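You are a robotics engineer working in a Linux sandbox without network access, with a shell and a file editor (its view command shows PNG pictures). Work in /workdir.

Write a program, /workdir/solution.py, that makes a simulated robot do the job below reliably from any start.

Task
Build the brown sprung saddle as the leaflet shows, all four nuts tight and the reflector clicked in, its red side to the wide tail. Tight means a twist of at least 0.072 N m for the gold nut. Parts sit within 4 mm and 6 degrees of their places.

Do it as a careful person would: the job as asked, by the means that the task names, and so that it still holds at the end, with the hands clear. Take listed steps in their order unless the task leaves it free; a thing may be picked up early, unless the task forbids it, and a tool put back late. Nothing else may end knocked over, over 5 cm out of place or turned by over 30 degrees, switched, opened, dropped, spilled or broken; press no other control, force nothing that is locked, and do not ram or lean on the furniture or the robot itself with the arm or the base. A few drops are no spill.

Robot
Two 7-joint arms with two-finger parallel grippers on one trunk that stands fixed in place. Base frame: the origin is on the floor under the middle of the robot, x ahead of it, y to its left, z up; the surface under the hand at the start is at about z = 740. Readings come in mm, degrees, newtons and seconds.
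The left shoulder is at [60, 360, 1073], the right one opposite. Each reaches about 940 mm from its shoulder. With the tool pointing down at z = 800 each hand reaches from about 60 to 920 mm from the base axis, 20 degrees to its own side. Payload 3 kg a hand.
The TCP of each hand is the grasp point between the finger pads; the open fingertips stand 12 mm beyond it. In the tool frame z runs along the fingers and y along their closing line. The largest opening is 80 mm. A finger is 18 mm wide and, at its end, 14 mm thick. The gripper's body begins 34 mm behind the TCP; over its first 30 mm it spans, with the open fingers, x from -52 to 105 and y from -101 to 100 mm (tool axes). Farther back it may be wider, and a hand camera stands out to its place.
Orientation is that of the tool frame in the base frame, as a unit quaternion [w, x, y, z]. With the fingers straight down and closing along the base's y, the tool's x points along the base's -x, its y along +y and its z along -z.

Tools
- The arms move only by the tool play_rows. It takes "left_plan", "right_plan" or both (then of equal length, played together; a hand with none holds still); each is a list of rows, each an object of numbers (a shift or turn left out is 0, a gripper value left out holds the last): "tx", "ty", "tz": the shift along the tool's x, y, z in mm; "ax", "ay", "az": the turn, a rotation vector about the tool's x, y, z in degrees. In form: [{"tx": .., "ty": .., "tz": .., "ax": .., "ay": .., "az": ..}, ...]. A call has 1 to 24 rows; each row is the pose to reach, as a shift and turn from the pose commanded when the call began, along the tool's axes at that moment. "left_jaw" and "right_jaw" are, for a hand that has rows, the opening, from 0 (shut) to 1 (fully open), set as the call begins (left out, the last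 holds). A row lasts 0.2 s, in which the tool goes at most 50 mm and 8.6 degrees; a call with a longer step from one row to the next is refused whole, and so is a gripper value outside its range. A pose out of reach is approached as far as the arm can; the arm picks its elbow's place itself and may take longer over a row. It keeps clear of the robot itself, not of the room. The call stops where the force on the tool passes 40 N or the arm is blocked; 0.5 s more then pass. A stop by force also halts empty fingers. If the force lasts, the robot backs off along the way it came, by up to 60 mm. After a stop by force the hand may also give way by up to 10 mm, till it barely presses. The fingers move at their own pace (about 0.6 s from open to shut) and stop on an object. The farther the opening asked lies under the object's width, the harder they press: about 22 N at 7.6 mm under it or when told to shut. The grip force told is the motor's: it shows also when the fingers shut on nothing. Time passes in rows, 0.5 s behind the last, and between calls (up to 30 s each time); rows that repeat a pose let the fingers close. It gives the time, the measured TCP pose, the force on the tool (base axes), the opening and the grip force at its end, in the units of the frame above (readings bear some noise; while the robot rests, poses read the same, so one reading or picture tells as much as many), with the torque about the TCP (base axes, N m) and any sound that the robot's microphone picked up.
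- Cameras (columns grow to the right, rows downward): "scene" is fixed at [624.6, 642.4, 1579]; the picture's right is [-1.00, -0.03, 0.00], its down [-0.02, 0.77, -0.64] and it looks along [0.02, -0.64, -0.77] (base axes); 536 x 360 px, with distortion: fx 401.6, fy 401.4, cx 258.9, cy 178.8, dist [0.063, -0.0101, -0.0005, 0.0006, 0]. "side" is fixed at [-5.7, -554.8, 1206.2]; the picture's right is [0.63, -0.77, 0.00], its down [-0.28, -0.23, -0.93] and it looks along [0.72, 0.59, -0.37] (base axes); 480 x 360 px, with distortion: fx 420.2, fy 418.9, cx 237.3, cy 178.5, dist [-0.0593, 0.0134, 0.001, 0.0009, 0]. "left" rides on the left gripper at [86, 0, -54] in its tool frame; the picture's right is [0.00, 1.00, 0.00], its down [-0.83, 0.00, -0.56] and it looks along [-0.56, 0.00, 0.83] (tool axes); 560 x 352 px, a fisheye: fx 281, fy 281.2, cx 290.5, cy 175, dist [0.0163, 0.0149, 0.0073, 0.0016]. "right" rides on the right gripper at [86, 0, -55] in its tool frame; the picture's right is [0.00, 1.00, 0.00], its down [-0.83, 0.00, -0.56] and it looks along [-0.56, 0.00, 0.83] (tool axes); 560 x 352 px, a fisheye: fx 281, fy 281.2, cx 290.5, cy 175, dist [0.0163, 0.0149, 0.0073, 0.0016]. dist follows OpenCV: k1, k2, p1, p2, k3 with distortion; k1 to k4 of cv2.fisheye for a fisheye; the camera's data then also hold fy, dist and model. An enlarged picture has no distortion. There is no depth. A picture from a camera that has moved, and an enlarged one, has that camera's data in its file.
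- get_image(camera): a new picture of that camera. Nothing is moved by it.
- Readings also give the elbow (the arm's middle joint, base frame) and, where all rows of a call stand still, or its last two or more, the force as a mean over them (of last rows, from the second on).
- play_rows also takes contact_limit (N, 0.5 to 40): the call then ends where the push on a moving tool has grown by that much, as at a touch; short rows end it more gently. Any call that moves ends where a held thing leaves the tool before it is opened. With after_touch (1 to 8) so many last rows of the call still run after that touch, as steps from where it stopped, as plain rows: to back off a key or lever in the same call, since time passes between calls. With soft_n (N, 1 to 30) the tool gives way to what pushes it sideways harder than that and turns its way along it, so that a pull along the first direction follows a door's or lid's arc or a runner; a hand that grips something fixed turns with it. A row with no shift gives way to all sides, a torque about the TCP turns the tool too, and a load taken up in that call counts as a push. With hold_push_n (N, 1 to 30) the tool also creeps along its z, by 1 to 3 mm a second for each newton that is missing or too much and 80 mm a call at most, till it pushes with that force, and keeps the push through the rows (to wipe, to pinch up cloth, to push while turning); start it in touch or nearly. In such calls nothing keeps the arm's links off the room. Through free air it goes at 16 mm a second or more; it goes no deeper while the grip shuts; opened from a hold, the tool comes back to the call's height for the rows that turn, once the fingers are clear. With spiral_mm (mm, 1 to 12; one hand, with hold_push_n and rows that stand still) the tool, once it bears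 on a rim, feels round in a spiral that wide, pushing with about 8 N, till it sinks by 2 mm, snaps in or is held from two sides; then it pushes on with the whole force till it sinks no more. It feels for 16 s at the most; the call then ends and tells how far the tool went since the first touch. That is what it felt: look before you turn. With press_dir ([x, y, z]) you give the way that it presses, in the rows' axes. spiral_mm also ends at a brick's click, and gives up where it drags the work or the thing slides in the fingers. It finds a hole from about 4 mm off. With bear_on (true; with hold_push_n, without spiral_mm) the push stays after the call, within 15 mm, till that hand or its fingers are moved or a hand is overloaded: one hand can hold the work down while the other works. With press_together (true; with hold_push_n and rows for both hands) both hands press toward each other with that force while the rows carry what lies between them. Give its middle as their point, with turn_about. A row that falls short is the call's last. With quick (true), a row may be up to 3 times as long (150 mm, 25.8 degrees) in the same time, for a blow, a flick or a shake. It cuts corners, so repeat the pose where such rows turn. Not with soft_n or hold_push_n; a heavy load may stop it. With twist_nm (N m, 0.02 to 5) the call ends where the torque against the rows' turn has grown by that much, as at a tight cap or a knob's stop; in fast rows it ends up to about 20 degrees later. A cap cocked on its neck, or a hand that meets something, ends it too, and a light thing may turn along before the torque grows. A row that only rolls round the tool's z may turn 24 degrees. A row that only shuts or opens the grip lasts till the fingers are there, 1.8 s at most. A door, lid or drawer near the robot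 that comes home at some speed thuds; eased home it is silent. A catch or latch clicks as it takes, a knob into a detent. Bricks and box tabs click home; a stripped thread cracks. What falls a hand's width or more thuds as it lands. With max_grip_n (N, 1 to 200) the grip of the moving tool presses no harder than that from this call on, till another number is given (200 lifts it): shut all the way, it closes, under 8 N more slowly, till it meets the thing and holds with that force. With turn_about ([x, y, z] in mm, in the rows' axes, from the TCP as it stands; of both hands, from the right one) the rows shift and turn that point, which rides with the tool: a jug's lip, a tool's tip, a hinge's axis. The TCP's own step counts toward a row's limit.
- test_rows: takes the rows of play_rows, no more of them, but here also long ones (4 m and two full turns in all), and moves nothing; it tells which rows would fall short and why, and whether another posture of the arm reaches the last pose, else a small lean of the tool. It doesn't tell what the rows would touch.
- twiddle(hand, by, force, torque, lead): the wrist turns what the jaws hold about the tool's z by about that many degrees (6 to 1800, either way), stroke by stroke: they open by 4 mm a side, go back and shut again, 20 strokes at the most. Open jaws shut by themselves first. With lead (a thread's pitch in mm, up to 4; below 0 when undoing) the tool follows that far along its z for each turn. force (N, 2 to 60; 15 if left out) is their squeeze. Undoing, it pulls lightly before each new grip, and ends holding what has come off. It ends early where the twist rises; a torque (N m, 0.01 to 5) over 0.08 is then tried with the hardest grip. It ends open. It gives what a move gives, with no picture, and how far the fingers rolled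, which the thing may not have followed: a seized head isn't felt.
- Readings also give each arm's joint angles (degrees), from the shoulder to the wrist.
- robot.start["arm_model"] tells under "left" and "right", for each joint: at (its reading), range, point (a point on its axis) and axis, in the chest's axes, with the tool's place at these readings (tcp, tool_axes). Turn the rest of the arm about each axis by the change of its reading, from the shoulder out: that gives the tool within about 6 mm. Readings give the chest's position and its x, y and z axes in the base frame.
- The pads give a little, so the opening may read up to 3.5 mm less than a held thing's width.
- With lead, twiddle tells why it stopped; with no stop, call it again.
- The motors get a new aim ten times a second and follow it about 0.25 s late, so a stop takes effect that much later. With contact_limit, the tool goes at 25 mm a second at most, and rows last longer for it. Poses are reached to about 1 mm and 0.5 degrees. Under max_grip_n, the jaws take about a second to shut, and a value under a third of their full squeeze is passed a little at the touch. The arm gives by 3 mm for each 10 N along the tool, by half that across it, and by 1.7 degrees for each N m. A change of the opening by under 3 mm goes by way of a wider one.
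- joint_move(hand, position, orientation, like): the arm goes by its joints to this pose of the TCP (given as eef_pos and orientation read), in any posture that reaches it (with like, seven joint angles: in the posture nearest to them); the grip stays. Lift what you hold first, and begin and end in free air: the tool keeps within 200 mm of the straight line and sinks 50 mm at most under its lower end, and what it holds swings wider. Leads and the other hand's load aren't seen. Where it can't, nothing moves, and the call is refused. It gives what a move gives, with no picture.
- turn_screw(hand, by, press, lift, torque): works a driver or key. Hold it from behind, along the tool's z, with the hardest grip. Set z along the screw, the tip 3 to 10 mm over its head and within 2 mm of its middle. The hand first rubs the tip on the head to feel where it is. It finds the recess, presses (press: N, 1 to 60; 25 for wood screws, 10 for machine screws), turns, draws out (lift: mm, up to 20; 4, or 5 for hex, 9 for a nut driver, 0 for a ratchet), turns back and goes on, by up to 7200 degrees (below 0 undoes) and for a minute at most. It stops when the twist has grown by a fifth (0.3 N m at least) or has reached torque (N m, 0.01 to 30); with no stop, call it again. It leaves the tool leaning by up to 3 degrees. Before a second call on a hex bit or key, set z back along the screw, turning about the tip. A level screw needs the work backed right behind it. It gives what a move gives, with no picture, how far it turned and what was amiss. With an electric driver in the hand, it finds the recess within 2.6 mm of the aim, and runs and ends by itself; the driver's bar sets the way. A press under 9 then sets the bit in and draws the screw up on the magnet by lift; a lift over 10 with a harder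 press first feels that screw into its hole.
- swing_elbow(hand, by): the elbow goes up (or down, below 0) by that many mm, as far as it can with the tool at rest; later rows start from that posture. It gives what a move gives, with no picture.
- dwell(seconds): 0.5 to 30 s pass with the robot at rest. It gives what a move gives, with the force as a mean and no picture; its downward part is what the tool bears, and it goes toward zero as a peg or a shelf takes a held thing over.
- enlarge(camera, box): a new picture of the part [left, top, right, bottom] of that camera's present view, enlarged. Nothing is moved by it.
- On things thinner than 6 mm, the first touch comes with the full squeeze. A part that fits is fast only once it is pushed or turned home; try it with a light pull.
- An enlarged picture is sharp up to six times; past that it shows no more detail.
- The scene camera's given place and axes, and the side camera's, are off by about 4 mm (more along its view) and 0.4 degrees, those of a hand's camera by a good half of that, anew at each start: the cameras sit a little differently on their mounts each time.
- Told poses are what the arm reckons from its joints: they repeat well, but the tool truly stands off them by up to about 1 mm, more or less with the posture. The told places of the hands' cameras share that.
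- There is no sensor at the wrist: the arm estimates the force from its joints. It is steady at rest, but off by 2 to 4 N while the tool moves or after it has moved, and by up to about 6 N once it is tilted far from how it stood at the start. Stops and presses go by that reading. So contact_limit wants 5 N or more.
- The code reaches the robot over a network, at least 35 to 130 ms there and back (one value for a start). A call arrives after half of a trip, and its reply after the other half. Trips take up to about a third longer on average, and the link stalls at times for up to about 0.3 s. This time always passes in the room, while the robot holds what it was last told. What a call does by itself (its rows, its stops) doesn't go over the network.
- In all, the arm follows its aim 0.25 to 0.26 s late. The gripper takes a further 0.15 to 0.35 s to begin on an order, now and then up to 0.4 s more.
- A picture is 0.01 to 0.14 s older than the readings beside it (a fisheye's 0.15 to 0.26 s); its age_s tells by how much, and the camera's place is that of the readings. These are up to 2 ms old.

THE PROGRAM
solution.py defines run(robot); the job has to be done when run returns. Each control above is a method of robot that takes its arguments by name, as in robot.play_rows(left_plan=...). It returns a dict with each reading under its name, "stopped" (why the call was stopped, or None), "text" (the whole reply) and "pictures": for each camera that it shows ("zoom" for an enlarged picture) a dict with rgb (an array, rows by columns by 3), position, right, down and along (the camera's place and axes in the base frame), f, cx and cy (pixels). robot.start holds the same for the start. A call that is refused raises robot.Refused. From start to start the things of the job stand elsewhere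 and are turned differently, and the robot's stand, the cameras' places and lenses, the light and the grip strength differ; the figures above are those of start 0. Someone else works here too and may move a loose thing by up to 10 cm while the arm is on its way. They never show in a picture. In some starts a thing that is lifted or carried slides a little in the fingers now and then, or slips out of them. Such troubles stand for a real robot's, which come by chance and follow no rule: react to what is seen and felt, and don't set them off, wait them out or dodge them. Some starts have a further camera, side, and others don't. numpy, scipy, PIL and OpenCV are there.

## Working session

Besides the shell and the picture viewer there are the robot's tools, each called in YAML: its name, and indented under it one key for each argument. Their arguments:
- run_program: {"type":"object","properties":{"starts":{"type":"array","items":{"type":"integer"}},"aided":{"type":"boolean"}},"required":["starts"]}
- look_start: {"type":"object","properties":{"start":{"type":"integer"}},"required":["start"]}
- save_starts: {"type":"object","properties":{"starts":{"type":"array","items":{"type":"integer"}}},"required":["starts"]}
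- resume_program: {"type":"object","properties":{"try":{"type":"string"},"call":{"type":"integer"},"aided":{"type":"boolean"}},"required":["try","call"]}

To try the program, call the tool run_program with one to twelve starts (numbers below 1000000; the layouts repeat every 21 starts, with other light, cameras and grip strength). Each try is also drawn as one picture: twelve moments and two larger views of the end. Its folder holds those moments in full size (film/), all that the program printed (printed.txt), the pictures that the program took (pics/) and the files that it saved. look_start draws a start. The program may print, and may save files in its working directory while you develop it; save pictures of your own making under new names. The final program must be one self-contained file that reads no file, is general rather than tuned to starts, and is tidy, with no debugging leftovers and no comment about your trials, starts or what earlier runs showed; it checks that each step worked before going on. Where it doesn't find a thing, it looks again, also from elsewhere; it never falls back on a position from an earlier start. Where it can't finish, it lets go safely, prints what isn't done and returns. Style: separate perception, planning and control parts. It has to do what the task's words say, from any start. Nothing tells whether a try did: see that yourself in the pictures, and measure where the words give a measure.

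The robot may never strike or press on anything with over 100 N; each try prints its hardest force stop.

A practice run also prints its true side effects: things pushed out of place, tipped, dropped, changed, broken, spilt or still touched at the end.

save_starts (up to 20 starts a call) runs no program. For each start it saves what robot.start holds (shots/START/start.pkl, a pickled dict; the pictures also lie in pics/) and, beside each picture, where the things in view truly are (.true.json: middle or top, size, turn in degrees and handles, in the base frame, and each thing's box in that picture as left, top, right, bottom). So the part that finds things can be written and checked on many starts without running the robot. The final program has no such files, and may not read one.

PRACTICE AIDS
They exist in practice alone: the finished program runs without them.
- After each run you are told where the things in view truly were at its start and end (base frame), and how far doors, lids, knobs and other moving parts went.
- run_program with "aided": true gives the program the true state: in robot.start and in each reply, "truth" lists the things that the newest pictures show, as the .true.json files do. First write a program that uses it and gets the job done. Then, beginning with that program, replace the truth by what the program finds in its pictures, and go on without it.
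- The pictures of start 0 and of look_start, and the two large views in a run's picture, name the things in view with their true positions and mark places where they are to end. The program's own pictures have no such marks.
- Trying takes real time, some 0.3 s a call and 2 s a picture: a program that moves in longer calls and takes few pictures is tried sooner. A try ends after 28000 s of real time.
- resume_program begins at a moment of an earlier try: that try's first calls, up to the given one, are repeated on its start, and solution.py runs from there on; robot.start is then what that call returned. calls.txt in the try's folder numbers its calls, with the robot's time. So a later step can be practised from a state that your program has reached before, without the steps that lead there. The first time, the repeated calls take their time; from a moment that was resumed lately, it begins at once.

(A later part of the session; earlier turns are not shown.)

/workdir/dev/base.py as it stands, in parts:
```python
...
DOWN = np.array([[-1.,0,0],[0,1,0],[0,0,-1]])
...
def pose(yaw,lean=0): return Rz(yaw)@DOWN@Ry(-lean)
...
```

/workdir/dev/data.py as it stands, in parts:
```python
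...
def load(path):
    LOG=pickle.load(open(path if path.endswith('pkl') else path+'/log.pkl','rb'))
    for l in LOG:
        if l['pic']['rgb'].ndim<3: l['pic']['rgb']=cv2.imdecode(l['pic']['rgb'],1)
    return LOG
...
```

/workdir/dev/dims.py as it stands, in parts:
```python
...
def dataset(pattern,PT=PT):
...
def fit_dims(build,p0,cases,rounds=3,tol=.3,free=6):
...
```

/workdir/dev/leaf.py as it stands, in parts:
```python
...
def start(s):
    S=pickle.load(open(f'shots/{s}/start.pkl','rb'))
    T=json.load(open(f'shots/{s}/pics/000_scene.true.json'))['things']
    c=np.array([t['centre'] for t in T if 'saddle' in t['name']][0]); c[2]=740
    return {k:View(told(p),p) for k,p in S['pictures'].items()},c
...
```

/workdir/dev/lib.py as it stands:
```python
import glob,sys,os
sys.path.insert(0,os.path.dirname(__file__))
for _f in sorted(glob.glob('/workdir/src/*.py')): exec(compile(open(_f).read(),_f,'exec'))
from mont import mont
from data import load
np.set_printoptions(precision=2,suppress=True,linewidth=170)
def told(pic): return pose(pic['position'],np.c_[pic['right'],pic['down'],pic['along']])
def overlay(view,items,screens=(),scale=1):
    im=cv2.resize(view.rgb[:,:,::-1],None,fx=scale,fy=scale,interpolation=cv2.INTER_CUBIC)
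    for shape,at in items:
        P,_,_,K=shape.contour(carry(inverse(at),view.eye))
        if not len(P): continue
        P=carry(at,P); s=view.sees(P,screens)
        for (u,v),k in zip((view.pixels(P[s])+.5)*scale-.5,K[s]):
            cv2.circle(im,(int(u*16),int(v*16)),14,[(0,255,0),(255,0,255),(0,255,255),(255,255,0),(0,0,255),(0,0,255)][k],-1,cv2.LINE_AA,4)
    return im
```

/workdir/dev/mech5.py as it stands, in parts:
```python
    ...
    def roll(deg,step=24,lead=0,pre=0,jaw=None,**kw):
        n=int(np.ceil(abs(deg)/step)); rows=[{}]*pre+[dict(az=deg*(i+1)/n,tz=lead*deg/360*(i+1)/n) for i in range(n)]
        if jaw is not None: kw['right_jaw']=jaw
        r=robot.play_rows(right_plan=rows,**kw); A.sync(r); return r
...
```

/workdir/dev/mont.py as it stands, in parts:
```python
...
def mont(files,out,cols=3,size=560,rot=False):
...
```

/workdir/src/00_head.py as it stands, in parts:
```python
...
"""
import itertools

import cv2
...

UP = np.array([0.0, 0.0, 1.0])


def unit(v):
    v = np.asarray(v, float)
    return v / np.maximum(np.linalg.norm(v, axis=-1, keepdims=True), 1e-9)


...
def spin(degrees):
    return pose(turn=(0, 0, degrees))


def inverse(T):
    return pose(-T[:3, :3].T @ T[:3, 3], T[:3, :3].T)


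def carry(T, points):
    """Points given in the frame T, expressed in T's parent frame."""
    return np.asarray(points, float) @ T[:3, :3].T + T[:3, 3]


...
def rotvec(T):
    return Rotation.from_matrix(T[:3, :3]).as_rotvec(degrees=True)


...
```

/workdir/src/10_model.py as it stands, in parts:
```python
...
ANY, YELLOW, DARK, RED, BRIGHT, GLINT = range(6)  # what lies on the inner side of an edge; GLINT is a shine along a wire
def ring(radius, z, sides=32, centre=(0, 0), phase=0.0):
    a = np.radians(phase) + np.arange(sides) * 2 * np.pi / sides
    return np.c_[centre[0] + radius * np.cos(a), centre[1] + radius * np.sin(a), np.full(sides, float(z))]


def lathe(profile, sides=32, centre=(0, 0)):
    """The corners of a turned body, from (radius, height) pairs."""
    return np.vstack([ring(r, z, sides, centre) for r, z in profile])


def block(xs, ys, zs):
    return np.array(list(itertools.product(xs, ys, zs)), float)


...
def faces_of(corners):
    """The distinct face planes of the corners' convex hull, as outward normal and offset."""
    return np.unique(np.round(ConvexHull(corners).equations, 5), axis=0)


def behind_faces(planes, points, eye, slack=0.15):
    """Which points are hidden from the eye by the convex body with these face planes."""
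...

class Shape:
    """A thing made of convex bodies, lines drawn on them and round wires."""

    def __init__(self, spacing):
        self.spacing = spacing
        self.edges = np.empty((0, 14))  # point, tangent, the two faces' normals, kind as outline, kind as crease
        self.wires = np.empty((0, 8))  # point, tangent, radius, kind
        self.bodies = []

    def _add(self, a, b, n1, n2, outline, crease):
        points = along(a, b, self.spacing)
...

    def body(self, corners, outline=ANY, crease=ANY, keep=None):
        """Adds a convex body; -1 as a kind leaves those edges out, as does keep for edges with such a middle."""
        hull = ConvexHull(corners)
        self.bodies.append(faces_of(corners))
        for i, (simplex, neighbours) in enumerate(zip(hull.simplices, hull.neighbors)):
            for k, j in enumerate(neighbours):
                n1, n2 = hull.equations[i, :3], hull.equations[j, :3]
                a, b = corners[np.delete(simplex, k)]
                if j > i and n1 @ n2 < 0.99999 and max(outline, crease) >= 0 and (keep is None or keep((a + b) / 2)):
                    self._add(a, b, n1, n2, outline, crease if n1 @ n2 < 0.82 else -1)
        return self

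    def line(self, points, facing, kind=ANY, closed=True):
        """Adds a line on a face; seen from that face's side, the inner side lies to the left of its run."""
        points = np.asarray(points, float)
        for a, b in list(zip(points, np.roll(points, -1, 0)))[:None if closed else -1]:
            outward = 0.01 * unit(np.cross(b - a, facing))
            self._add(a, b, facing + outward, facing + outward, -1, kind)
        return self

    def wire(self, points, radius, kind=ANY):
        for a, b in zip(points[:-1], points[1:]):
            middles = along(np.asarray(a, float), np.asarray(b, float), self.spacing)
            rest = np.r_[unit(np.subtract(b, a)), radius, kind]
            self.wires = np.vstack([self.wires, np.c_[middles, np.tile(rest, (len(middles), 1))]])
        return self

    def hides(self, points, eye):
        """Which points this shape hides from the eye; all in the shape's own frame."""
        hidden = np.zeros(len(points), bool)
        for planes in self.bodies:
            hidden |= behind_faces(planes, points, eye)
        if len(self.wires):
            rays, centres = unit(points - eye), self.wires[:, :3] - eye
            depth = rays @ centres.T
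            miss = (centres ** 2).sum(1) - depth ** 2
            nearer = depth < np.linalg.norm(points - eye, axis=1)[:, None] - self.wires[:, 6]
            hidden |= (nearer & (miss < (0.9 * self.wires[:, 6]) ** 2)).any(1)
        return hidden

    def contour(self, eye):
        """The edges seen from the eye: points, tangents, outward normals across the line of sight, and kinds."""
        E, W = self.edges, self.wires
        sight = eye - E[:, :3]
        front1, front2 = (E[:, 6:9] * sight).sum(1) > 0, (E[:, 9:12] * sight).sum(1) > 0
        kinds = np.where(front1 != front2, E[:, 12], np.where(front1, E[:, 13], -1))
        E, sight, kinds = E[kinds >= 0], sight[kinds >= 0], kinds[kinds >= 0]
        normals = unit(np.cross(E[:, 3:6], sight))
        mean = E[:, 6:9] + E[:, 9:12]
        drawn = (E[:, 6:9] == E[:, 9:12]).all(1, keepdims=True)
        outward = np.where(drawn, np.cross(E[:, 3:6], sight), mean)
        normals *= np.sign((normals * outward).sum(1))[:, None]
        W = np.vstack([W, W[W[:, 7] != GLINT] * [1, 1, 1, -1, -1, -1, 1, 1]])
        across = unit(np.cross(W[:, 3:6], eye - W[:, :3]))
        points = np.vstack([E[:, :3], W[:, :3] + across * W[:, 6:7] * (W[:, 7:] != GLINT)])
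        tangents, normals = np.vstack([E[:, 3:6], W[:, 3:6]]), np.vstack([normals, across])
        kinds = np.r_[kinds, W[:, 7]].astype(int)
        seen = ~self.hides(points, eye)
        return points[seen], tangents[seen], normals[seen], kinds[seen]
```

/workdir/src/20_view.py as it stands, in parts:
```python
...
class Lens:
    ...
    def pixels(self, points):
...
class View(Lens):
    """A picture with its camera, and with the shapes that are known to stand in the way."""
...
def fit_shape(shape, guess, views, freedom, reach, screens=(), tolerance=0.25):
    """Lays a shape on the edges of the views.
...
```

View /workdir/view/a.png

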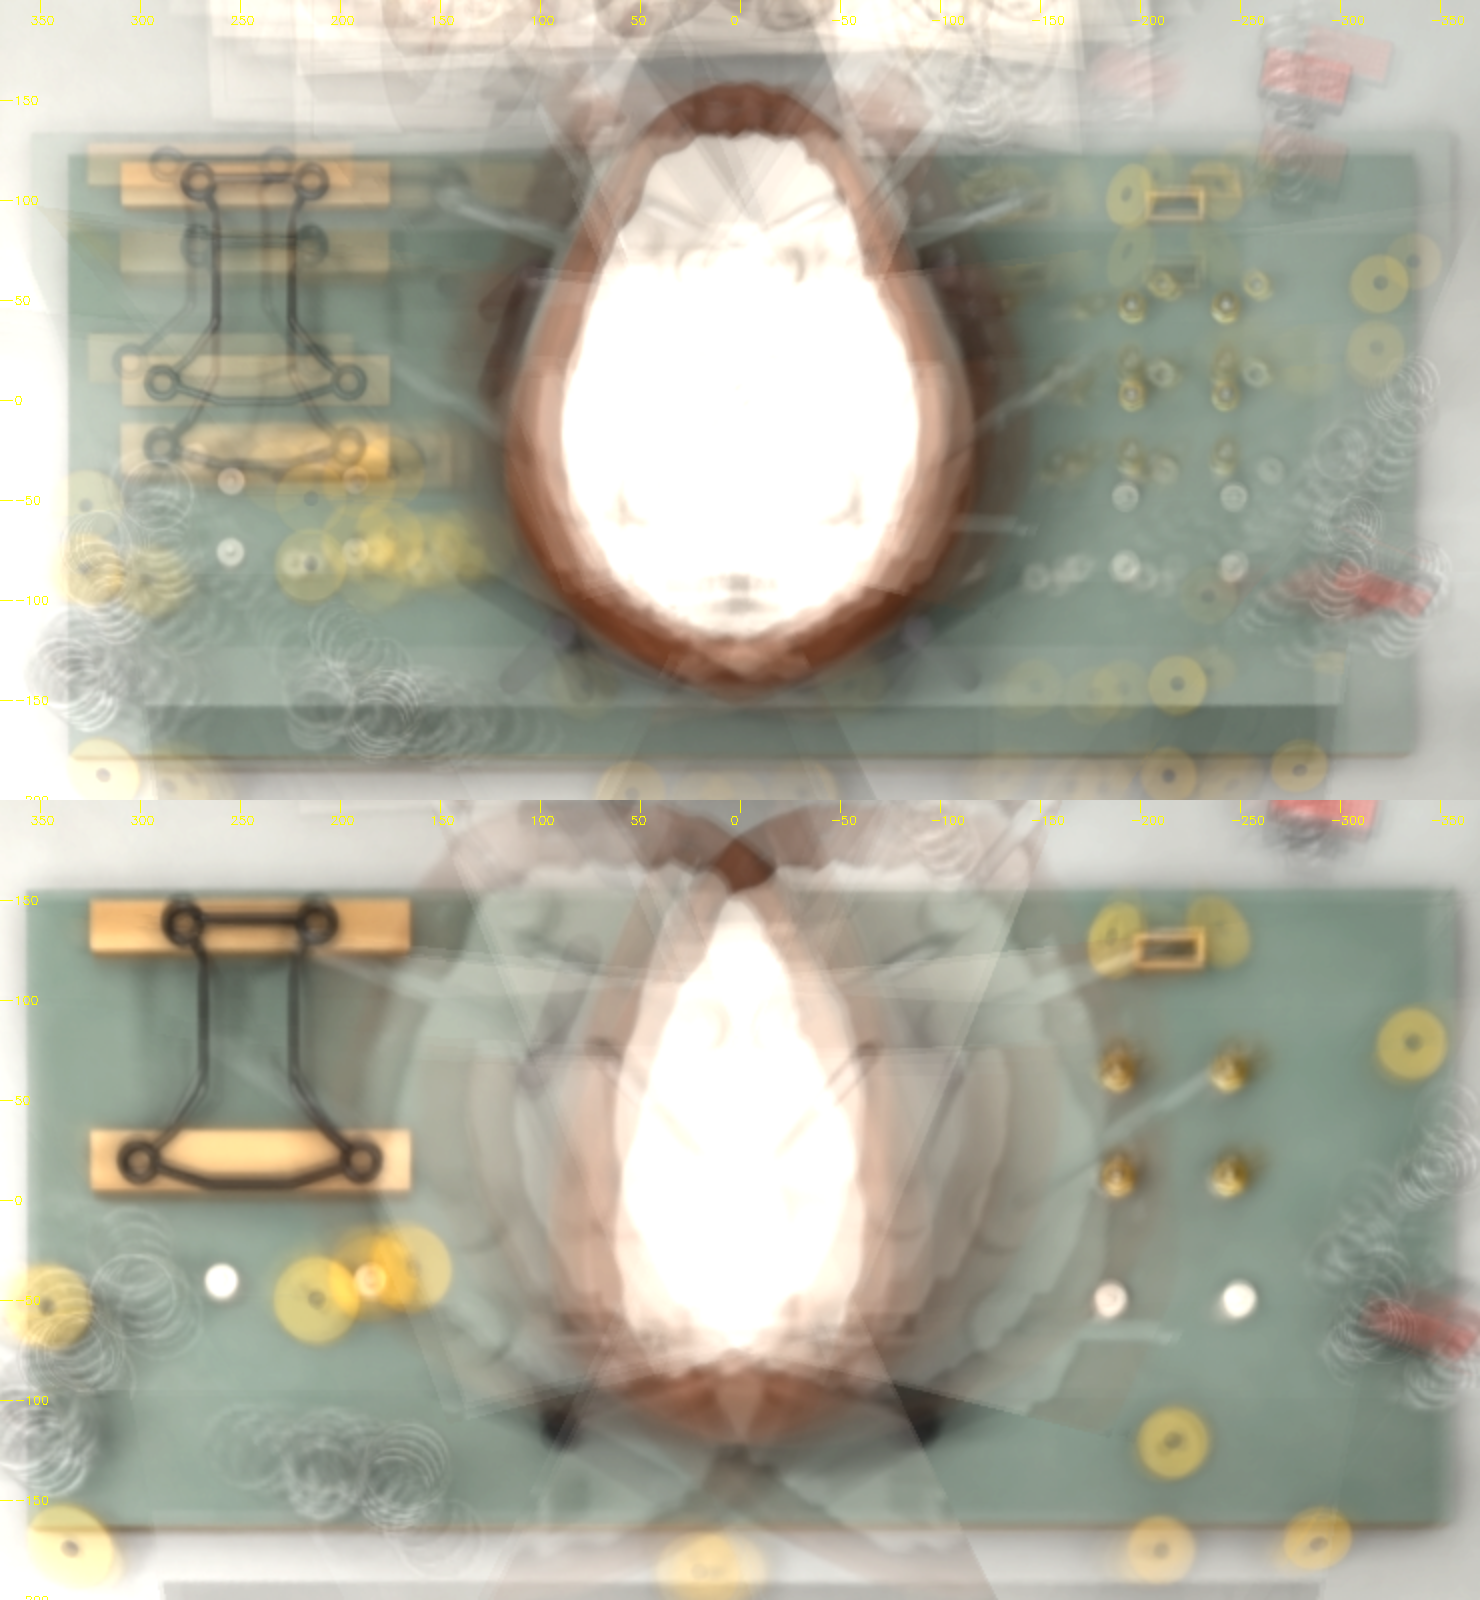

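```bash
cd /workdir && cat > /tmp/v.py <<'E'
import sys; sys.path.insert(0,'dev')
from fing import *
for s in (1,2,15):
    L=load(f'runs/007_start{s}/log.pkl')
    for h in ('left','right'):
        E=[];B=[];R=[]
        for l in L:
            if l['hand']!=h: continue
            T=pose(*l['pose']); C=told(l['pic'])@inverse(M); d=inverse(T)@C
            E.append(d[:3,3]); B.append(C[:3,3]-T[:3,3]); R.append(rotvec(d))
        print(s,h,'tool',np.mean(E,0),np.std(E,0),'base',np.mean(B,0),np.std(B,0),'rot',np.mean(R,0),np.std(R,0))
S=pickle.load(open('shots/5/start.pkl','rb'))
print({k:v for k,v in S.items() if k not in('pictures','text','arm_model')})
print({k:v for k,v in S['pictures']['left'].items() if k!='rgb'})
P=[]
for s in range(20):
    S=pickle.load(open(f'shots/{s}/start.pkl','rb')); P.append(S['left_eef_pos']+S['right_eef_pos']+S['chest position'])
print(np.min(P,0),np.max(P,0)); print(S['arm_model']['left'])
E
python3 /tmp/v.py; grep -h "stopped\|stop" runs/0{10,11,13,14}_start5/printed.txt | cut -c1-260 | head -12
```

```text
1 left tool [ 0.02 -0.25  0.19] [0.23 0.22 0.24] base [-0.09 -0.3  -0.19] [0.15 0.2  0.24] rot [-0.   -0.   -0.07] [0.04 0.04 0.05]
1 right tool [-0.87  0.39 -0.33] [0.17 0.45 0.22] base [0.88 0.54 0.33] [0.16 0.19 0.22] rot [-0.01 -0.   -0.09] [0.05 0.04 0.04]
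2 left tool [ 0.31 -0.    0.3 ] [0.19 0.25 0.22] base [-0.31  0.1  -0.3 ] [0.18 0.24 0.22] rot [ 0.05 -0.01  0.02] [0.05 0.06 0.06]
2 right tool [-0.22 -0.89 -0.36] [0.42 0.28 0.25] base [ 0.35 -0.94  0.36] [0.23 0.22 0.25] rot [ 0.05 -0.01 -0.01] [0.05 0.06 0.05]
15 left tool [-0.06 -0.21  0.27] [0.22 0.15 0.22] base [-0.03 -0.28 -0.27] [0.11 0.18 0.22] rot [ 0.01 -0.01 -0.05] [0.04 0.05 0.04]
15 right tool [-0.68  0.1  -0.26] [0.2  0.46 0.21] base [0.75 0.36 0.26] [0.14 0.14 0.2 ] rot [ 0.01  0.01 -0.05] [0.05 0.04 0.05]
{'stopped': None, 'time': 0.0, 'left_eef_pos': [551.4, 263.7, 1052.3], 'left_orientation': [0.0, 0.0, 1.0, 0.0], 'left_contact_force': [0.0, 0.0, 0.0], 'left_torque': [0.0, 0.0, 0.0], 'left_gripper_width': 80.1, 'left_grip_force': 0.2, 'left_joint angles': [5.6, -6.8, 5.3, 129.3, 0.7, 57.4, 10.5], 'left_elbow': [103.0, 348.1, 1396.0], 'right_eef_pos': [509.1, -150.8, 1088.0], 'right_orientation': [-0.001, 0.0, 1.0, 0.0], 'right_contact_force': [0.0, 0.0, 0.0], 'right_torque': [0.0, 0.0, 0.0], 'right_gripper_width': 80.1, 'right_grip_force': 0.1, 'right_joint angles': [19.2, -9.6, 5.5, 127.0, 1.0, 62.7, 24.2], 'right_elbow': [83.9, -343.0, 1398.0], 'chest position': [0.1, 0.1, 1073.0], 'chest axes': [[1.0, 0.0, 0.0], [0.0, 1.0, 0.0], [0.0, 0.0, 1.0]]}
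{'position': array([ 465.9,  263.4, 1106.5]), 'right': array([-0.,  1., -0.]), 'down': array([0.83, 0.  , 0.56]), 'along': array([ 0.56, -0.  , -0.83]), 'f': 281.0, 'cx': 290.5, 'cy': 175.0, 'fy': 281.2, 'dist': array([0.02, 0.01, 0.01, 0.  ]), 'model': 'fisheye', 'age_s': 0.251}
[ 334.1   32.8 1029.   385.2 -386.3 1029.    -0.2   -0.2 1072.9] [ 661.5  334.4 1133.5  622.8 -150.8 1136.1    0.1    0.2 1073.2]
{'at': [2.42, -33.1, 1.26, 141.94, 0.74, 71.15, 3.24], 'range': [[-164.0, 164.0], [-99.0, 99.0], [-164.0, 164.0], [6.0, 174.0], [-164.0, 164.0], [-33.0, 179.0], [-209.0, 119.0]], 'point': [[60.0, 360.0, 0.0], [60.0, 360.0, 0.0], [-112.4, 367.3, 264.7], [-43.4, 362.5, 309.8], [345.9, 339.4, 263.8], [345.9, 339.4, 263.8], [433.8, 334.5, 156.8]], 'axis': [[0.0, 0.0, -1.0], [0.0422, 0.9991, 0.0], [0.5455, -0.023, -0.8378], [0.0606, 0.9981, 0.012], [-0.9449, 0.0535, 0.323], [0.0565, 0.9984, -0.0001], [-0.0001, 0.0001, 1.0]], 'slides': [False, False, False, False, False, False, False], 'tcp': [433.8, 334.5, 56.8], 'tool_axes': [[-1.0, 0.0001, -0.0001], [0.0001, 1.0, -0.0001], [0.0001, -0.0001, -1.0]]}
touch(0, 0) t 97.6 [598.7, 16.8, 888.1] F [1.6, 0.8, 2.6] T [-0.05, 0.07, 0.14] w 31.9 g 37.8 ['stopped in row 10 (right hand): the force on the tool change']
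touch(0, 0) t 123.8 [598.7, 83.2, 885.1] F [-3.5, 0.8, 4.4] T [0.07, -0.12, -0.02] w 33.3 g 37.9 ['stopped in row 10 (left hand): the force on the tool changed']
touch(0, 0) t 147.0 [480.7, -5.3, 888.2] F [1.9, -0.6, 1.6] T [0.03, 0.32, 0.02] w 41.7 g 37.6 ['stopped in row 9 (left hand): the force on the tool changed ']
touch(0, 0) t 166.8 [480.9, 104.8, 888.1] F [-0.2, -1.9, 3.3] T [0.38, -0.03, -0.04] w 41.7 g 37.8 ['stopped in row 9 (left hand): the force on the tool changed ']
touch(0, 0) t 186.1 [539.5, 49.5, 894.1] F [-1.3, 0.3, 3.2] T [-0.14, -0.09, -0.15] w 47.9 g 37.4 ['stopped in row 8 (left hand): the force on the tool changed ']
down t 201.2 [553.8, -140.1, 797.4] F [-0.5, 1.2, 2.6] T [-0.05, -0.02, 0.13] w 32.2 g 0.0 ['stops so far: 1, the hardest at 42 N', 'stopped in row 3 (right hand): the force on the tool passed its limit at 42 N (the readings are from after the stop); the comma
grip t 203.2 [554.7, -141.6, 798.3] F [-0.1, -0.4, 6.1] T [0.42, 0.08, 0.14] w 0.0 g 28.5 ['stops so far: 1, the hardest at 42 N']
touch t 211.7 [480.3, -4.5, 909.2] F [0.4, -0.5, 1.6] T [0.13, -0.04, 0.13] w 0.0 g 28.8 ['stops so far: 1, the hardest at 42 N', 'stopped in row 6 (right hand): the force on the tool changed']
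tw t 213.8 [480.4, -4.6, 909.2] F [1.2, -0.2, 0.8] T [0.06, 0.12, 0.05] w 0.0 g 28.2 ['stops so far: 1, the hardest at 42 N', 'fingers rolled: 0.0', 'strokes: 0', 'stopped: the jaws are shut, and hold nothing']
down t 220.3 [549.9, -194.5, 778.5] F [0.6, 0.1, 2.1] T [-0.03, 0.1, 0.06] w 31.9 g 0.1 ['stops so far: 1, the hardest at 42 N']
grip t 222.2 [550.0, -194.7, 778.5] F [0.3, -0.9, 1.8] T [0.08, 0.01, -0.01] w 12.0 g 38.3 ['stops so far: 1, the hardest at 42 N']
touch t 231.3 [598.5, 16.6, 910.6] F [-0.3, 0.3, 2.7] T [-0.01, 0.03, 0.06] w 12.0 g 38.0 ['stops so far: 1, the hardest at 42 N', 'stopped in row 6 (right hand): the force on the tool changed']
```

```bash
cd /workdir && python3 - <<'E'
p='src/10_model.py'; s=open(p).read()
s=s.replace('''        self.bodies = []

''','''        self.bodies = []  # the face planes and the corners of each

''')
s=s.replace("self.bodies.append(faces_of(corners))","self.bodies.append((faces_of(corners), corners))")
old=s[s.index("    def hides(self, points, eye):"):s.index("    def contour(self, eye):")]
new='''    @functools.cached_property
    def balls(self):
        """The middle and radius of a ball round each body."""
        middles = [corners.mean(0) for _, corners in self.bodies]
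        radii = [np.linalg.norm(corners - m, axis=1).max() for (_, corners), m in zip(self.bodies, middles)]
        return np.reshape(middles, (-1, 3)), np.array(radii)

    def hides(self, points, eye):
        """Which points this shape hides from the eye; all in the shape's own frame."""
        hidden = np.zeros(len(points), bool)
        if not len(points):
            return hidden
        middle = points.mean(0)
        spread = np.linalg.norm(points - middle, axis=1).max()
        for k in np.flatnonzero(off_segment(self.balls[0], middle, eye) < self.balls[1] + spread):
            hidden |= behind_faces(self.bodies[k][0], points, eye)
        wires = self.wires[off_segment(self.wires[:, :3], middle, eye) < self.wires[:, 6] + spread]
        if len(wires):
            rays, centres = unit(points - eye), wires[:, :3] - eye
            depth = rays @ centres.T
            miss = (centres ** 2).sum(1) - depth ** 2
            nearer = depth < np.linalg.norm(points - eye, axis=1)[:, None] - wires[:, 6]
            hidden |= (nearer & (miss < (0.9 * wires[:, 6]) ** 2)).any(1)
        return hidden

'''
s=s.replace(old,new)
s=s.replace('''class Shape:''','''def off_segment(points, a, b):
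    """How far each point lies from the segment between a and b."""
    share = np.clip((points - a) @ (b - a) / ((b - a) @ (b - a)), 0, 1)
    return np.linalg.norm(points - a - np.outer(share, b - a), axis=1)


class Shape:''')
s=s.replace("def body(self, corners, outline=ANY, crease=ANY, keep=None):","def body(self, corners, outline=-1, crease=-1, keep=None):")
s=s.replace('"""Adds a convex body; -1 as a kind leaves those edges out, as does keep for edges with such a middle."""','"""Adds a convex body, with edges of the given kinds (-1 for none) wherever keep accepts their middle."""')
open(p,'w').write(s.rstrip()+'\n')
p='src/00_head.py'; s=open(p).read()
s=s.replace("import itertools\n","import functools\nimport itertools\n")
s=s.replace("UP = np.array([0.0, 0.0, 1.0])\n","UP = np.array([0.0, 0.0, 1.0])\nDOWN = np.diag([-1.0, 1.0, -1.0, 1.0])  # a tool that points down and closes along y\n")
s=s.replace('''    return pose(-T[:3, :3].T @ T[:3, 3], T[:3, :3].T)''','''    return np.linalg.inv(T)''')
s=s.replace('''def inverse(T):''','''def tipped(degrees):
    return pose(turn=(0, degrees, 0))


def inverse(T):''')
open(p,'w').write(s.rstrip()+'\n')
E
cat > src/12_things.py <<'E'


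# The saddle's frame lies on its white floor, with x toward the nose; the board's frame coincides with it at the start.
TABLE, BOARD, STUD_TOP, SOCKET = -90.0, -78.0, 67.0, -106.6
STUDS = [(-60.0, 55.0), (-60.0, -55.0), (58.0, 33.0), (58.0, -33.0)]
PITCH = 1.25
HALF_OUTLINE = [(-145, 12), (-138, 42), (-120, 72), (-100, 90), (-60, 109), (-25, 115), (10, 110), (50, 96), (100, 72),
                (130, 52), (141, 34), (143, 12)]
OUTLINE = np.array([(x, -y, 0.0) for x, y in HALF_OUTLINE] + [(x, y, 0.0) for x, y in HALF_OUTLINE[::-1]])


def shell_shape(rim_kind=-1):
    """The saddle's body with its brown rim."""
    rim = OUTLINE - 11 * unit(np.cross(np.roll(OUTLINE, -1, 0) - np.roll(OUTLINE, 1, 0), UP)) - 2 * UP
    layers = [OUTLINE * share + z * UP for share, z in ((0.97, -0.5), (1.0, -18), (0.88, -50), (0.55, -75))]
    return Shape(6).body(np.vstack(layers)).wire(np.vstack([rim, rim[:1]]), 11, rim_kind)


def studs_shape():
    """What stands on the saddle's floor: the four studs on their bosses, and the reflector's socket."""
    shape = Shape(1.5)
    for stud, boss in zip(STUDS, (15.3, 15.3, 11.1, 11.1)):
        shape.body(lathe([(4, 4.5), (4, STUD_TOP - 1.6), (3, STUD_TOP)], 16, stud), ANY, keep=lambda m: m[2] > 6)
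        shape.body(lathe([(boss, 0), (boss, 4.5)], 24, stud), ANY, ANY, keep=lambda m: m[2] > 4.4)
    shape.body(block((SOCKET - 7.5, SOCKET + 7.5), (-18, 18), (0, 9)), ANY, ANY, keep=lambda m: m[2] > 8.9)
    return shape.line(block((SOCKET - 4.5, SOCKET + 4.5), (-13.7, 13.7), (9,))[[0, 2, 3, 1]], UP, DARK)


def board_shape():
    """The work board with its jig posts, pegs and rests."""
    shape = Shape(6).body(block((-160, 160), (-360, 360), (TABLE, BOARD)))
    for side in (1, -1):
        for x, y in ((-115, 90), (65, 104)):
            shape.body(lathe([(8, BOARD), (8, -16)], 12, (x, side * y)))
    for x0, x1 in ((3, 34), (123, 150)):
        shape.body(block((x0, x1), (165, 326), (BOARD, BOARD + 9)))
    for peg in ((-41, 186), (-41, 260), (-50, -185), (-50, -250)):
        shape.body(lathe([(8, BOARD), (8, BOARD + 6)], 12, peg))
    for post in itertools.product((10, 62), (-190, -245)):
        shape.body(lathe([(5, BOARD), (5, BOARD + 12)], 12, post))
    return shape.body(block((115, 134), (-233, -197), (BOARD, BOARD + 9)))


def leaflet_shape():
    """The leaflet on its stand; the frame lies on the table under the middle of its lower edge."""
    sheet = np.array([(0, 211, 9), (0, -211, 9), (150, -211, 269), (150, 211, 269)], float)
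    stand = np.vstack([sheet + (0.5, 0, 0), sheet * (1, 1, 0) + (0.5, 0, 0)])
    return Shape(12).body(stand).line(sheet, unit((-260, 0, 150)), BRIGHT)


def spring_shape(radius):
    turns = np.linspace(-2.5, 2.5, 101)
    heights = np.interp(turns, [-2.5, -1.73, 1.73, 2.5], [-21.4, -18.4, 18.4, 21.4])
    around = 2 * np.pi * (turns + 2.5)
    return Shape(2.5).wire(np.c_[radius * np.cos(around), radius * np.sin(around), heights], 2.25, GLINT)


def cap_shape(radius, spigot):
    shape = Shape(1.5).body(lathe([(radius, -1.4), (radius, 5.1), (radius - 0.9, 6)]), YELLOW, ANY)
    shape.body(lathe([(spigot, -6), (spigot, -1.4)]), ANY, ANY, keep=lambda m: m[2] < -2)
    return shape.line(ring(4.5, 6, 20), UP).line(ring(4.5, -6, 20)[::-1], -UP)


def nut_shape():
    """The flanged nut, with a pair of flats facing along y."""
    shape = Shape(0.8).body(lathe([(8.7, -4), (8.7, -3.33), (6.5, -2.2)], 24), YELLOW)
    shape.body(np.vstack([ring(13.1 / np.sqrt(3), z, 6) for z in (-3.5, 3.6)]), YELLOW, ANY)
    return shape.line(ring(4.2, 3.6, 20), UP).line(ring(4.2, -4, 20)[::-1], -UP)


def rail_shape():
    shape = Shape(2.0).wire([(59, -21, 0), (59, 21, 0)], 2.8, DARK)
    for side in (1, -1):
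        for eye in ((-59, 55 * side), (59, 33 * side)):
            loop = ring(8.2, 0, 20, eye)
            shape.wire(np.vstack([loop, loop[:1]]), 2.8, DARK)
        for run in ([(-62.5, 43.5, 0), (-69.8, 20, 0), (-69.8, 0, 0)],
                    [(-51.1, 46, 0.4), (-43.5, 37.2, 0.9), (-26.8, 21.4, 11.7), (28.3, 21.4, 11.7), (43.1, 24, 0.8)]):
            shape.wire(np.array(run) * (1, side, 1), 2.8, DARK)
    return shape


def reflector_shape():
    """The reflector, tab down, with its red side toward -x."""
    bulge = 2.5 * unit([p for p in itertools.product((-1, 0, 1), repeat=3) if any(p)])
    shape = Shape(1.2).body(np.vstack([c + bulge for c in block((-2.7, 2.7), (-25.3, 25.3), (-5.4, 17.5))]), DARK)
    tab = [block((-3.3, 3.3), (-12.6, 12.6), (-18.8, -7.9)), block((-2.1, 2.1), (-11.4, 11.4), (-20,))]
    shape.body(np.vstack(tab), DARK)
    return shape.line(block((-6,), (25.7, -25.7), (-6.6, 18))[[0, 2, 3, 1]], np.array([-1.0, 0, 0]), RED)


SHELL, RIM, STUDS_SHAPE, WORK_BOARD, LEAFLET = shell_shape(), shell_shape(RED), studs_shape(), board_shape(), leaflet_shape()

# The hand, in the tool's frame.
FINGERTIP, WIDEST = 12.0, 80.0
MOUNT = pose((85.7, 0, -54.6), np.array([[0, -0.8268, -0.5625], [1, 0, 0], [0, -0.5625, 0.8268]]))
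PALM = [np.vstack([block((-17, 17), (-103, 103), (-34,)), block((-32, 32), (-103, 103), (-110,))]),
        block((-52, -27), (-16, 16), (-42,)).tolist() + block((-52, -27), (-16, 16), (-82,)).tolist(),
        block((72, 108), (-13, 13), (-43,)).tolist() + block((25, 108), (-13, 13), (-100,)).tolist()]


def finger_blocks(inner, outer):
    """The space that a finger sweeps between two openings, as the pad's and the shank's eight corners."""
    near, far = inner / 2, outer / 2
    return (np.vstack([block((-9, 9), (near, far + 14), (z,)) for z in (FINGERTIP, -7)]),
            np.vstack([block((-10, 10), (near + 4, far + 19), (-7,)), block((-11, 11), (near + 8, far + 27), (-38,))]))


@functools.lru_cache(maxsize=None)
def hand_shape(opening):
    """What the hand hides from its own camera."""
    shape = Shape(5).body(PALM[0] + (3, 0, 1))
    for side, corners in itertools.product((1, -1), finger_blocks(opening, opening)):
        shape.body(np.vstack([corners + c for c in block((-1, 3), (-0.5, 3), (-1.5, 1))]) * (1, side, 1))
    return shape


def pads_shape(opening):
    """The dark pads' outline as the camera sees it, about the camera's place."""
    shape = Shape(0.5)
    runs = [((10.07, 1.5, 8.81), (10.07, 7.5, 8.81)), ((10.19, 8.13, 6.51), (10.86, 8.03, -6.55)),
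            ((10.89, 6.69, -6.81), (-5.84, 6.72, -6.77)), ((-5.84, 6.2, -6.77), (-5.84, 1.0, -6.77))]
    for side, run in itertools.product((1, -1), runs):
        ends = (np.array(run) + (0, opening / 2, 0)) * (1, side, 1) - MOUNT[:3, 3]
        shape.line(ends[::-side], np.array([0.6, 0, -0.8]), DARK, closed=False)
    return shape


def grips(width, spins, leans, holds):
    """Ways to grip a part across its y, turned by each spin: the tool's pose in the part's frame, the width, a cost.

    A hold names a height on the part's axis, how far the fingertips reach past it, and its own cost.
    """
    found = []
    for turn, lean, (height, past, cost) in itertools.product(spins, leans, holds):
        aside = np.clip(lean / 8, -5, 5) if past < 5 else 0
        tool = spin(turn) @ pose((0, 0, height), (0, lean, 0)) @ DOWN @ pose((aside, 0, past - FINGERTIP))
        found.append((tool, width, cost + abs(lean) / 10))
    return found


class Kind:
    """A sort of loose part: how it looks, how it comes to rest, how it is gripped and where it belongs."""

    def __init__(self, name, shape, look, radius, rests, holds, seats, entry, period=360, bulk=None):
        self.name, self.shape, self.bulk, self.look, self.radius = name, shape, bulk or shape, look, radius
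        self.rests = [pose((0, 0, height), turn) for turn, height in rests]
        self.grips, self.widths, self.costs = (np.array(column) for column in zip(*holds))
        self.seats = [pose(seat) for seat in seats]
        self.entry = entry  # how far over its seat it meets the stud or socket
        self.period = period  # the turn about its axis that makes no odds to its seat; 0 for any


LEANS = (0, 10, -10, 20, -20, 30, -30, 38, -38, 45, -45)


def spring_kind(name, radius, studs):
    holds = grips(2 * radius, range(0, 360, 10), LEANS, [(13, 9.5, 0), (2, 6, 1), (17, 5, 2)])
    return Kind(name, spring_shape(radius - 2.45), GLINT, radius, [((0, 0, 0), 23), ((0, 90, 0), radius)], holds,
                [(x, y, 23) for x, y in studs], 67, 0, Shape(5).body(lathe([(radius, -23), (radius, 23)], 16)))


def cap_kind(name, radius, spigot, studs):
    return Kind(name, cap_shape(radius, spigot), YELLOW, radius, [((0, 0, 0), 6), ((0, 180, 0), 6)],
                grips(2 * radius, range(0, 360, 10), LEANS, [(-1.2, 0, 0)]), [(x, y, 47) for x, y in studs], 26, 0)


WIDE_SPRING, SLIM_SPRING = spring_kind("wide spring", 21.4, STUDS[:2]), spring_kind("slim spring", 17.0, STUDS[2:])
LARGE_CAP, SMALL_CAP = cap_kind("large cap", 21.4, 14.0, STUDS[:2]), cap_kind("small cap", 17.0, 10.2, STUDS[2:])
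RAIL = Kind("rail frame", rail_shape(), DARK, 45, [((0, 0, 0), 3), ((180, 0, 0), 14)],
            grips(48.6, (0, 180), LEANS[:7], [(11.7, 14, 0)]), [(-1, 0, 56)], 14)
NUT = Kind("nut", nut_shape(), YELLOW, 8.7, [((0, 0, 0), 4), ((0, 180, 0), 4)],
           grips(13.0, range(0, 360, 60), (0, 7, -7, 14, -14, 21, -21), [(-1.8, 0, 0)]),
           [(x, y, 63) for x, y in STUDS], 8, 0)
REFLECTOR = Kind("reflector", reflector_shape(), DARK, 22, [((0, 0, 0), 20), ((0, 90, 0), 5.5), ((0, -90, 0), 6)],
                 grips(55.6, (0, 180), LEANS, [(9, 9, 0), (14, 5, 1.5), (6, 2, 1)])
                 + grips(11.5, (90, 270), LEANS, [(9, 9, 3), (14, 5, 4)]), [(SOCKET, 0, 20)], 9)
KINDS = [WIDE_SPRING, SLIM_SPRING, LARGE_CAP, SMALL_CAP, RAIL, NUT, REFLECTOR]  # in the leaflet's order
E
sed -i '1i\\n' src/10_model.py src/20_view.py
cat > dev/chk.py <<'E'
import sys; sys.path.insert(0,'dev')
from dims import *
D=dataset('runs/007_start2')
C={}
for l in D:
    for t in l['truth'] or []:
        if t['name']=='brown saddle': C[l['run']]=np.array(t['centre'][:2]+[830.])
def show(sh):
    S=Shape(3)
    for _,c in sh.bodies: S.body(np.array(c),ANY,-1)
    return S
ims=[]
for l in D:
    if l['tag'] in ('surveyAz','surveyD') or (l['tag'] in('surveyA','saddle0') and l['hand']=='left'):
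        c=pose(C[l['run']]); ims.append(overlay(l['view'],[(show(WORK_BOARD),c),(RIM,c),(show(SHELL),c),(STUDS_SHAPE,c),(show(hand_shape(80)),l['tool'])],scale=1.5))
mont(ims,'view/a.png',2,840)
E
python3 dev/chk.py | tail -1
```

```text
runs/007_start2 right [-3.12 -0.2   4.81] [ 0.17  0.09 -0.11]
```

View /workdir/view/a.png

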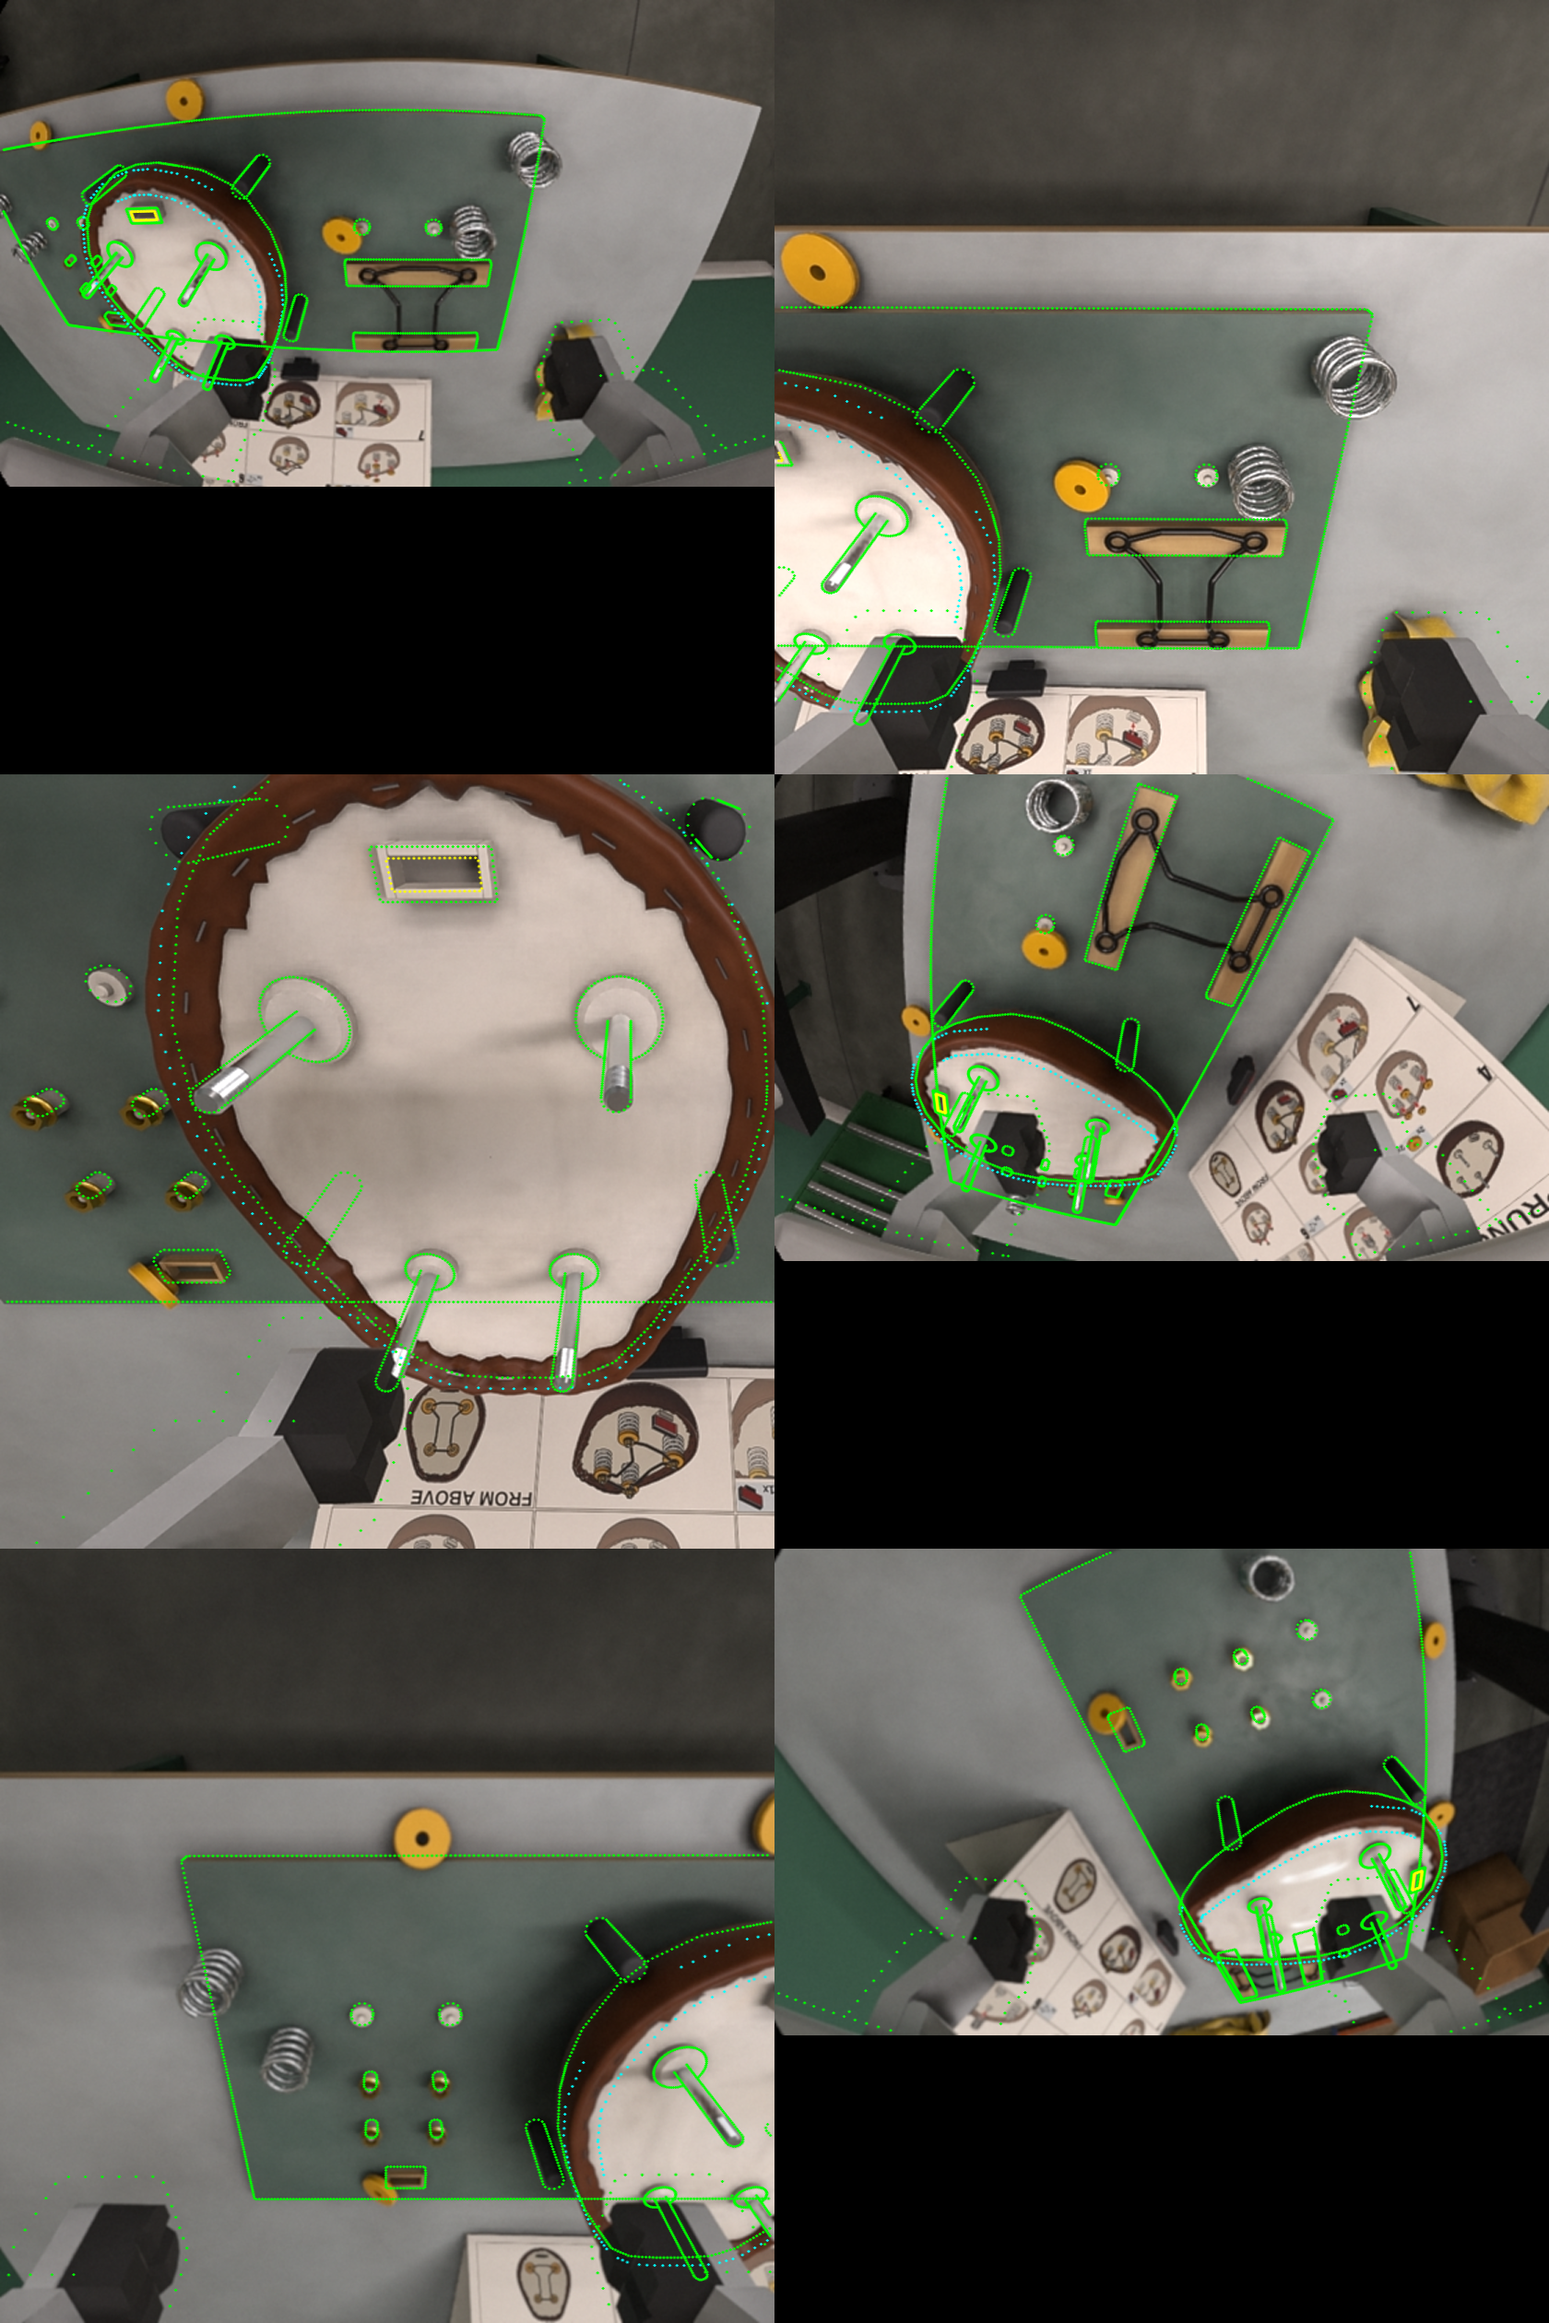

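```bash
cd /workdir && cat > dev/chk.py <<'E'
import sys; sys.path.insert(0,'dev')
from dims import *
D=dataset('runs/007_start*')
C={}
for l in D:
    for t in l['truth'] or []:
        if t['name']=='brown saddle': C[l['run']]=np.array(t['centre'][:2]+[830.])
def build(br,bn,bz,sx,ow,ol,iw,il,sz):
    shape = Shape(1.5)
    for stud, boss in zip(STUDS, (br, br, bn, bn)):
        shape.body(lathe([(4, 4.5), (4, STUD_TOP - 1.6), (3, STUD_TOP)], 16, stud), ANY, keep=lambda m: m[2] > 6)
        shape.body(lathe([(boss, 0), (boss, bz)], 24, stud), ANY, ANY, keep=lambda m: m[2] > bz-.1)
    shape.body(block((sx - ow, sx + ow), (-ol, ol), (0, sz)), ANY, ANY, keep=lambda m: m[2] > sz-.1)
    return shape.line(block((sx - iw, sx + iw), (-il, il), (sz,))[[0, 2, 3, 1]], UP, DARK)
p0=[15,11,4.5,-106.6,7.5,18,4.5,13.7,4.5]
G={}
for l in D:
    if l['tag'].startswith('saddle'): G.setdefault((l['run'],l['hand']),[]).append(l)
cases=[]
for k,ls in G.items():
    V=[View(l['view'].frame,l['pic'],[(hand_shape(80),l['tool'])]) for l in ls]; r=fit_shape(build(*p0),pose(C[k[0]]),V,[1,1,1,.2,.2,.5],3); cases.append((V,r.at)); print(k,r.at[:3,3]-C[k[0]],rotvec(r.at),round(r.support,2))
p,ats=fit_dims(build,p0,cases,3,tol=.6)
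ims=[]
for (V,_),a in list(zip(cases,ats))[::2]:
  for v in V[0:3:2]:
    im=overlay(v,[(build(*p),a)],scale=4)
    for q in ((-106,0,0),(-60,55,3),(58,33,60)):
        u=np.clip((v.pixels(carry(a,q))[0]*4).astype(int),220,np.array(im.shape[1::-1])-220); ims.append(im[u[1]-220:u[1]+220,u[0]-220:u[0]+220])
mont(ims[:12],'view/a.png',6,320)
E
python3 dev/chk.py | tail -9
```

```text
('runs/007_start1', 'left') [-0.    0.01 -0.86] [-0.   -0.09  0.11] 0.43
('runs/007_start1', 'right') [ 0.49  1.29 -0.38] [-0.1   0.06  0.17] 0.49
('runs/007_start15', 'left') [ 0.7  -0.19 -0.65] [ 0.11 -0.19 -0.04] 0.41
('runs/007_start15', 'right') [1.61 0.63 1.34] [-0.02 -0.13  0.02] 0.45
('runs/007_start2', 'left') [-0.06  0.71  0.36] [-0.11 -0.04  0.15] 0.46
('runs/007_start2', 'right') [-0.43 -0.42  0.92] [-0.08  0.   -0.01] 0.42
dims [  15.14   11.06    4.33 -106.9     7.57   18.      4.5    13.82    3.86] rms 0.28
dims [  15.22   11.09    4.31 -106.98    7.59   18.04    4.51   14.16    3.52] rms 0.266
dims [  15.27   11.11    4.34 -107.01    7.59   18.06    4.51   14.8     3.34] rms 0.262
```

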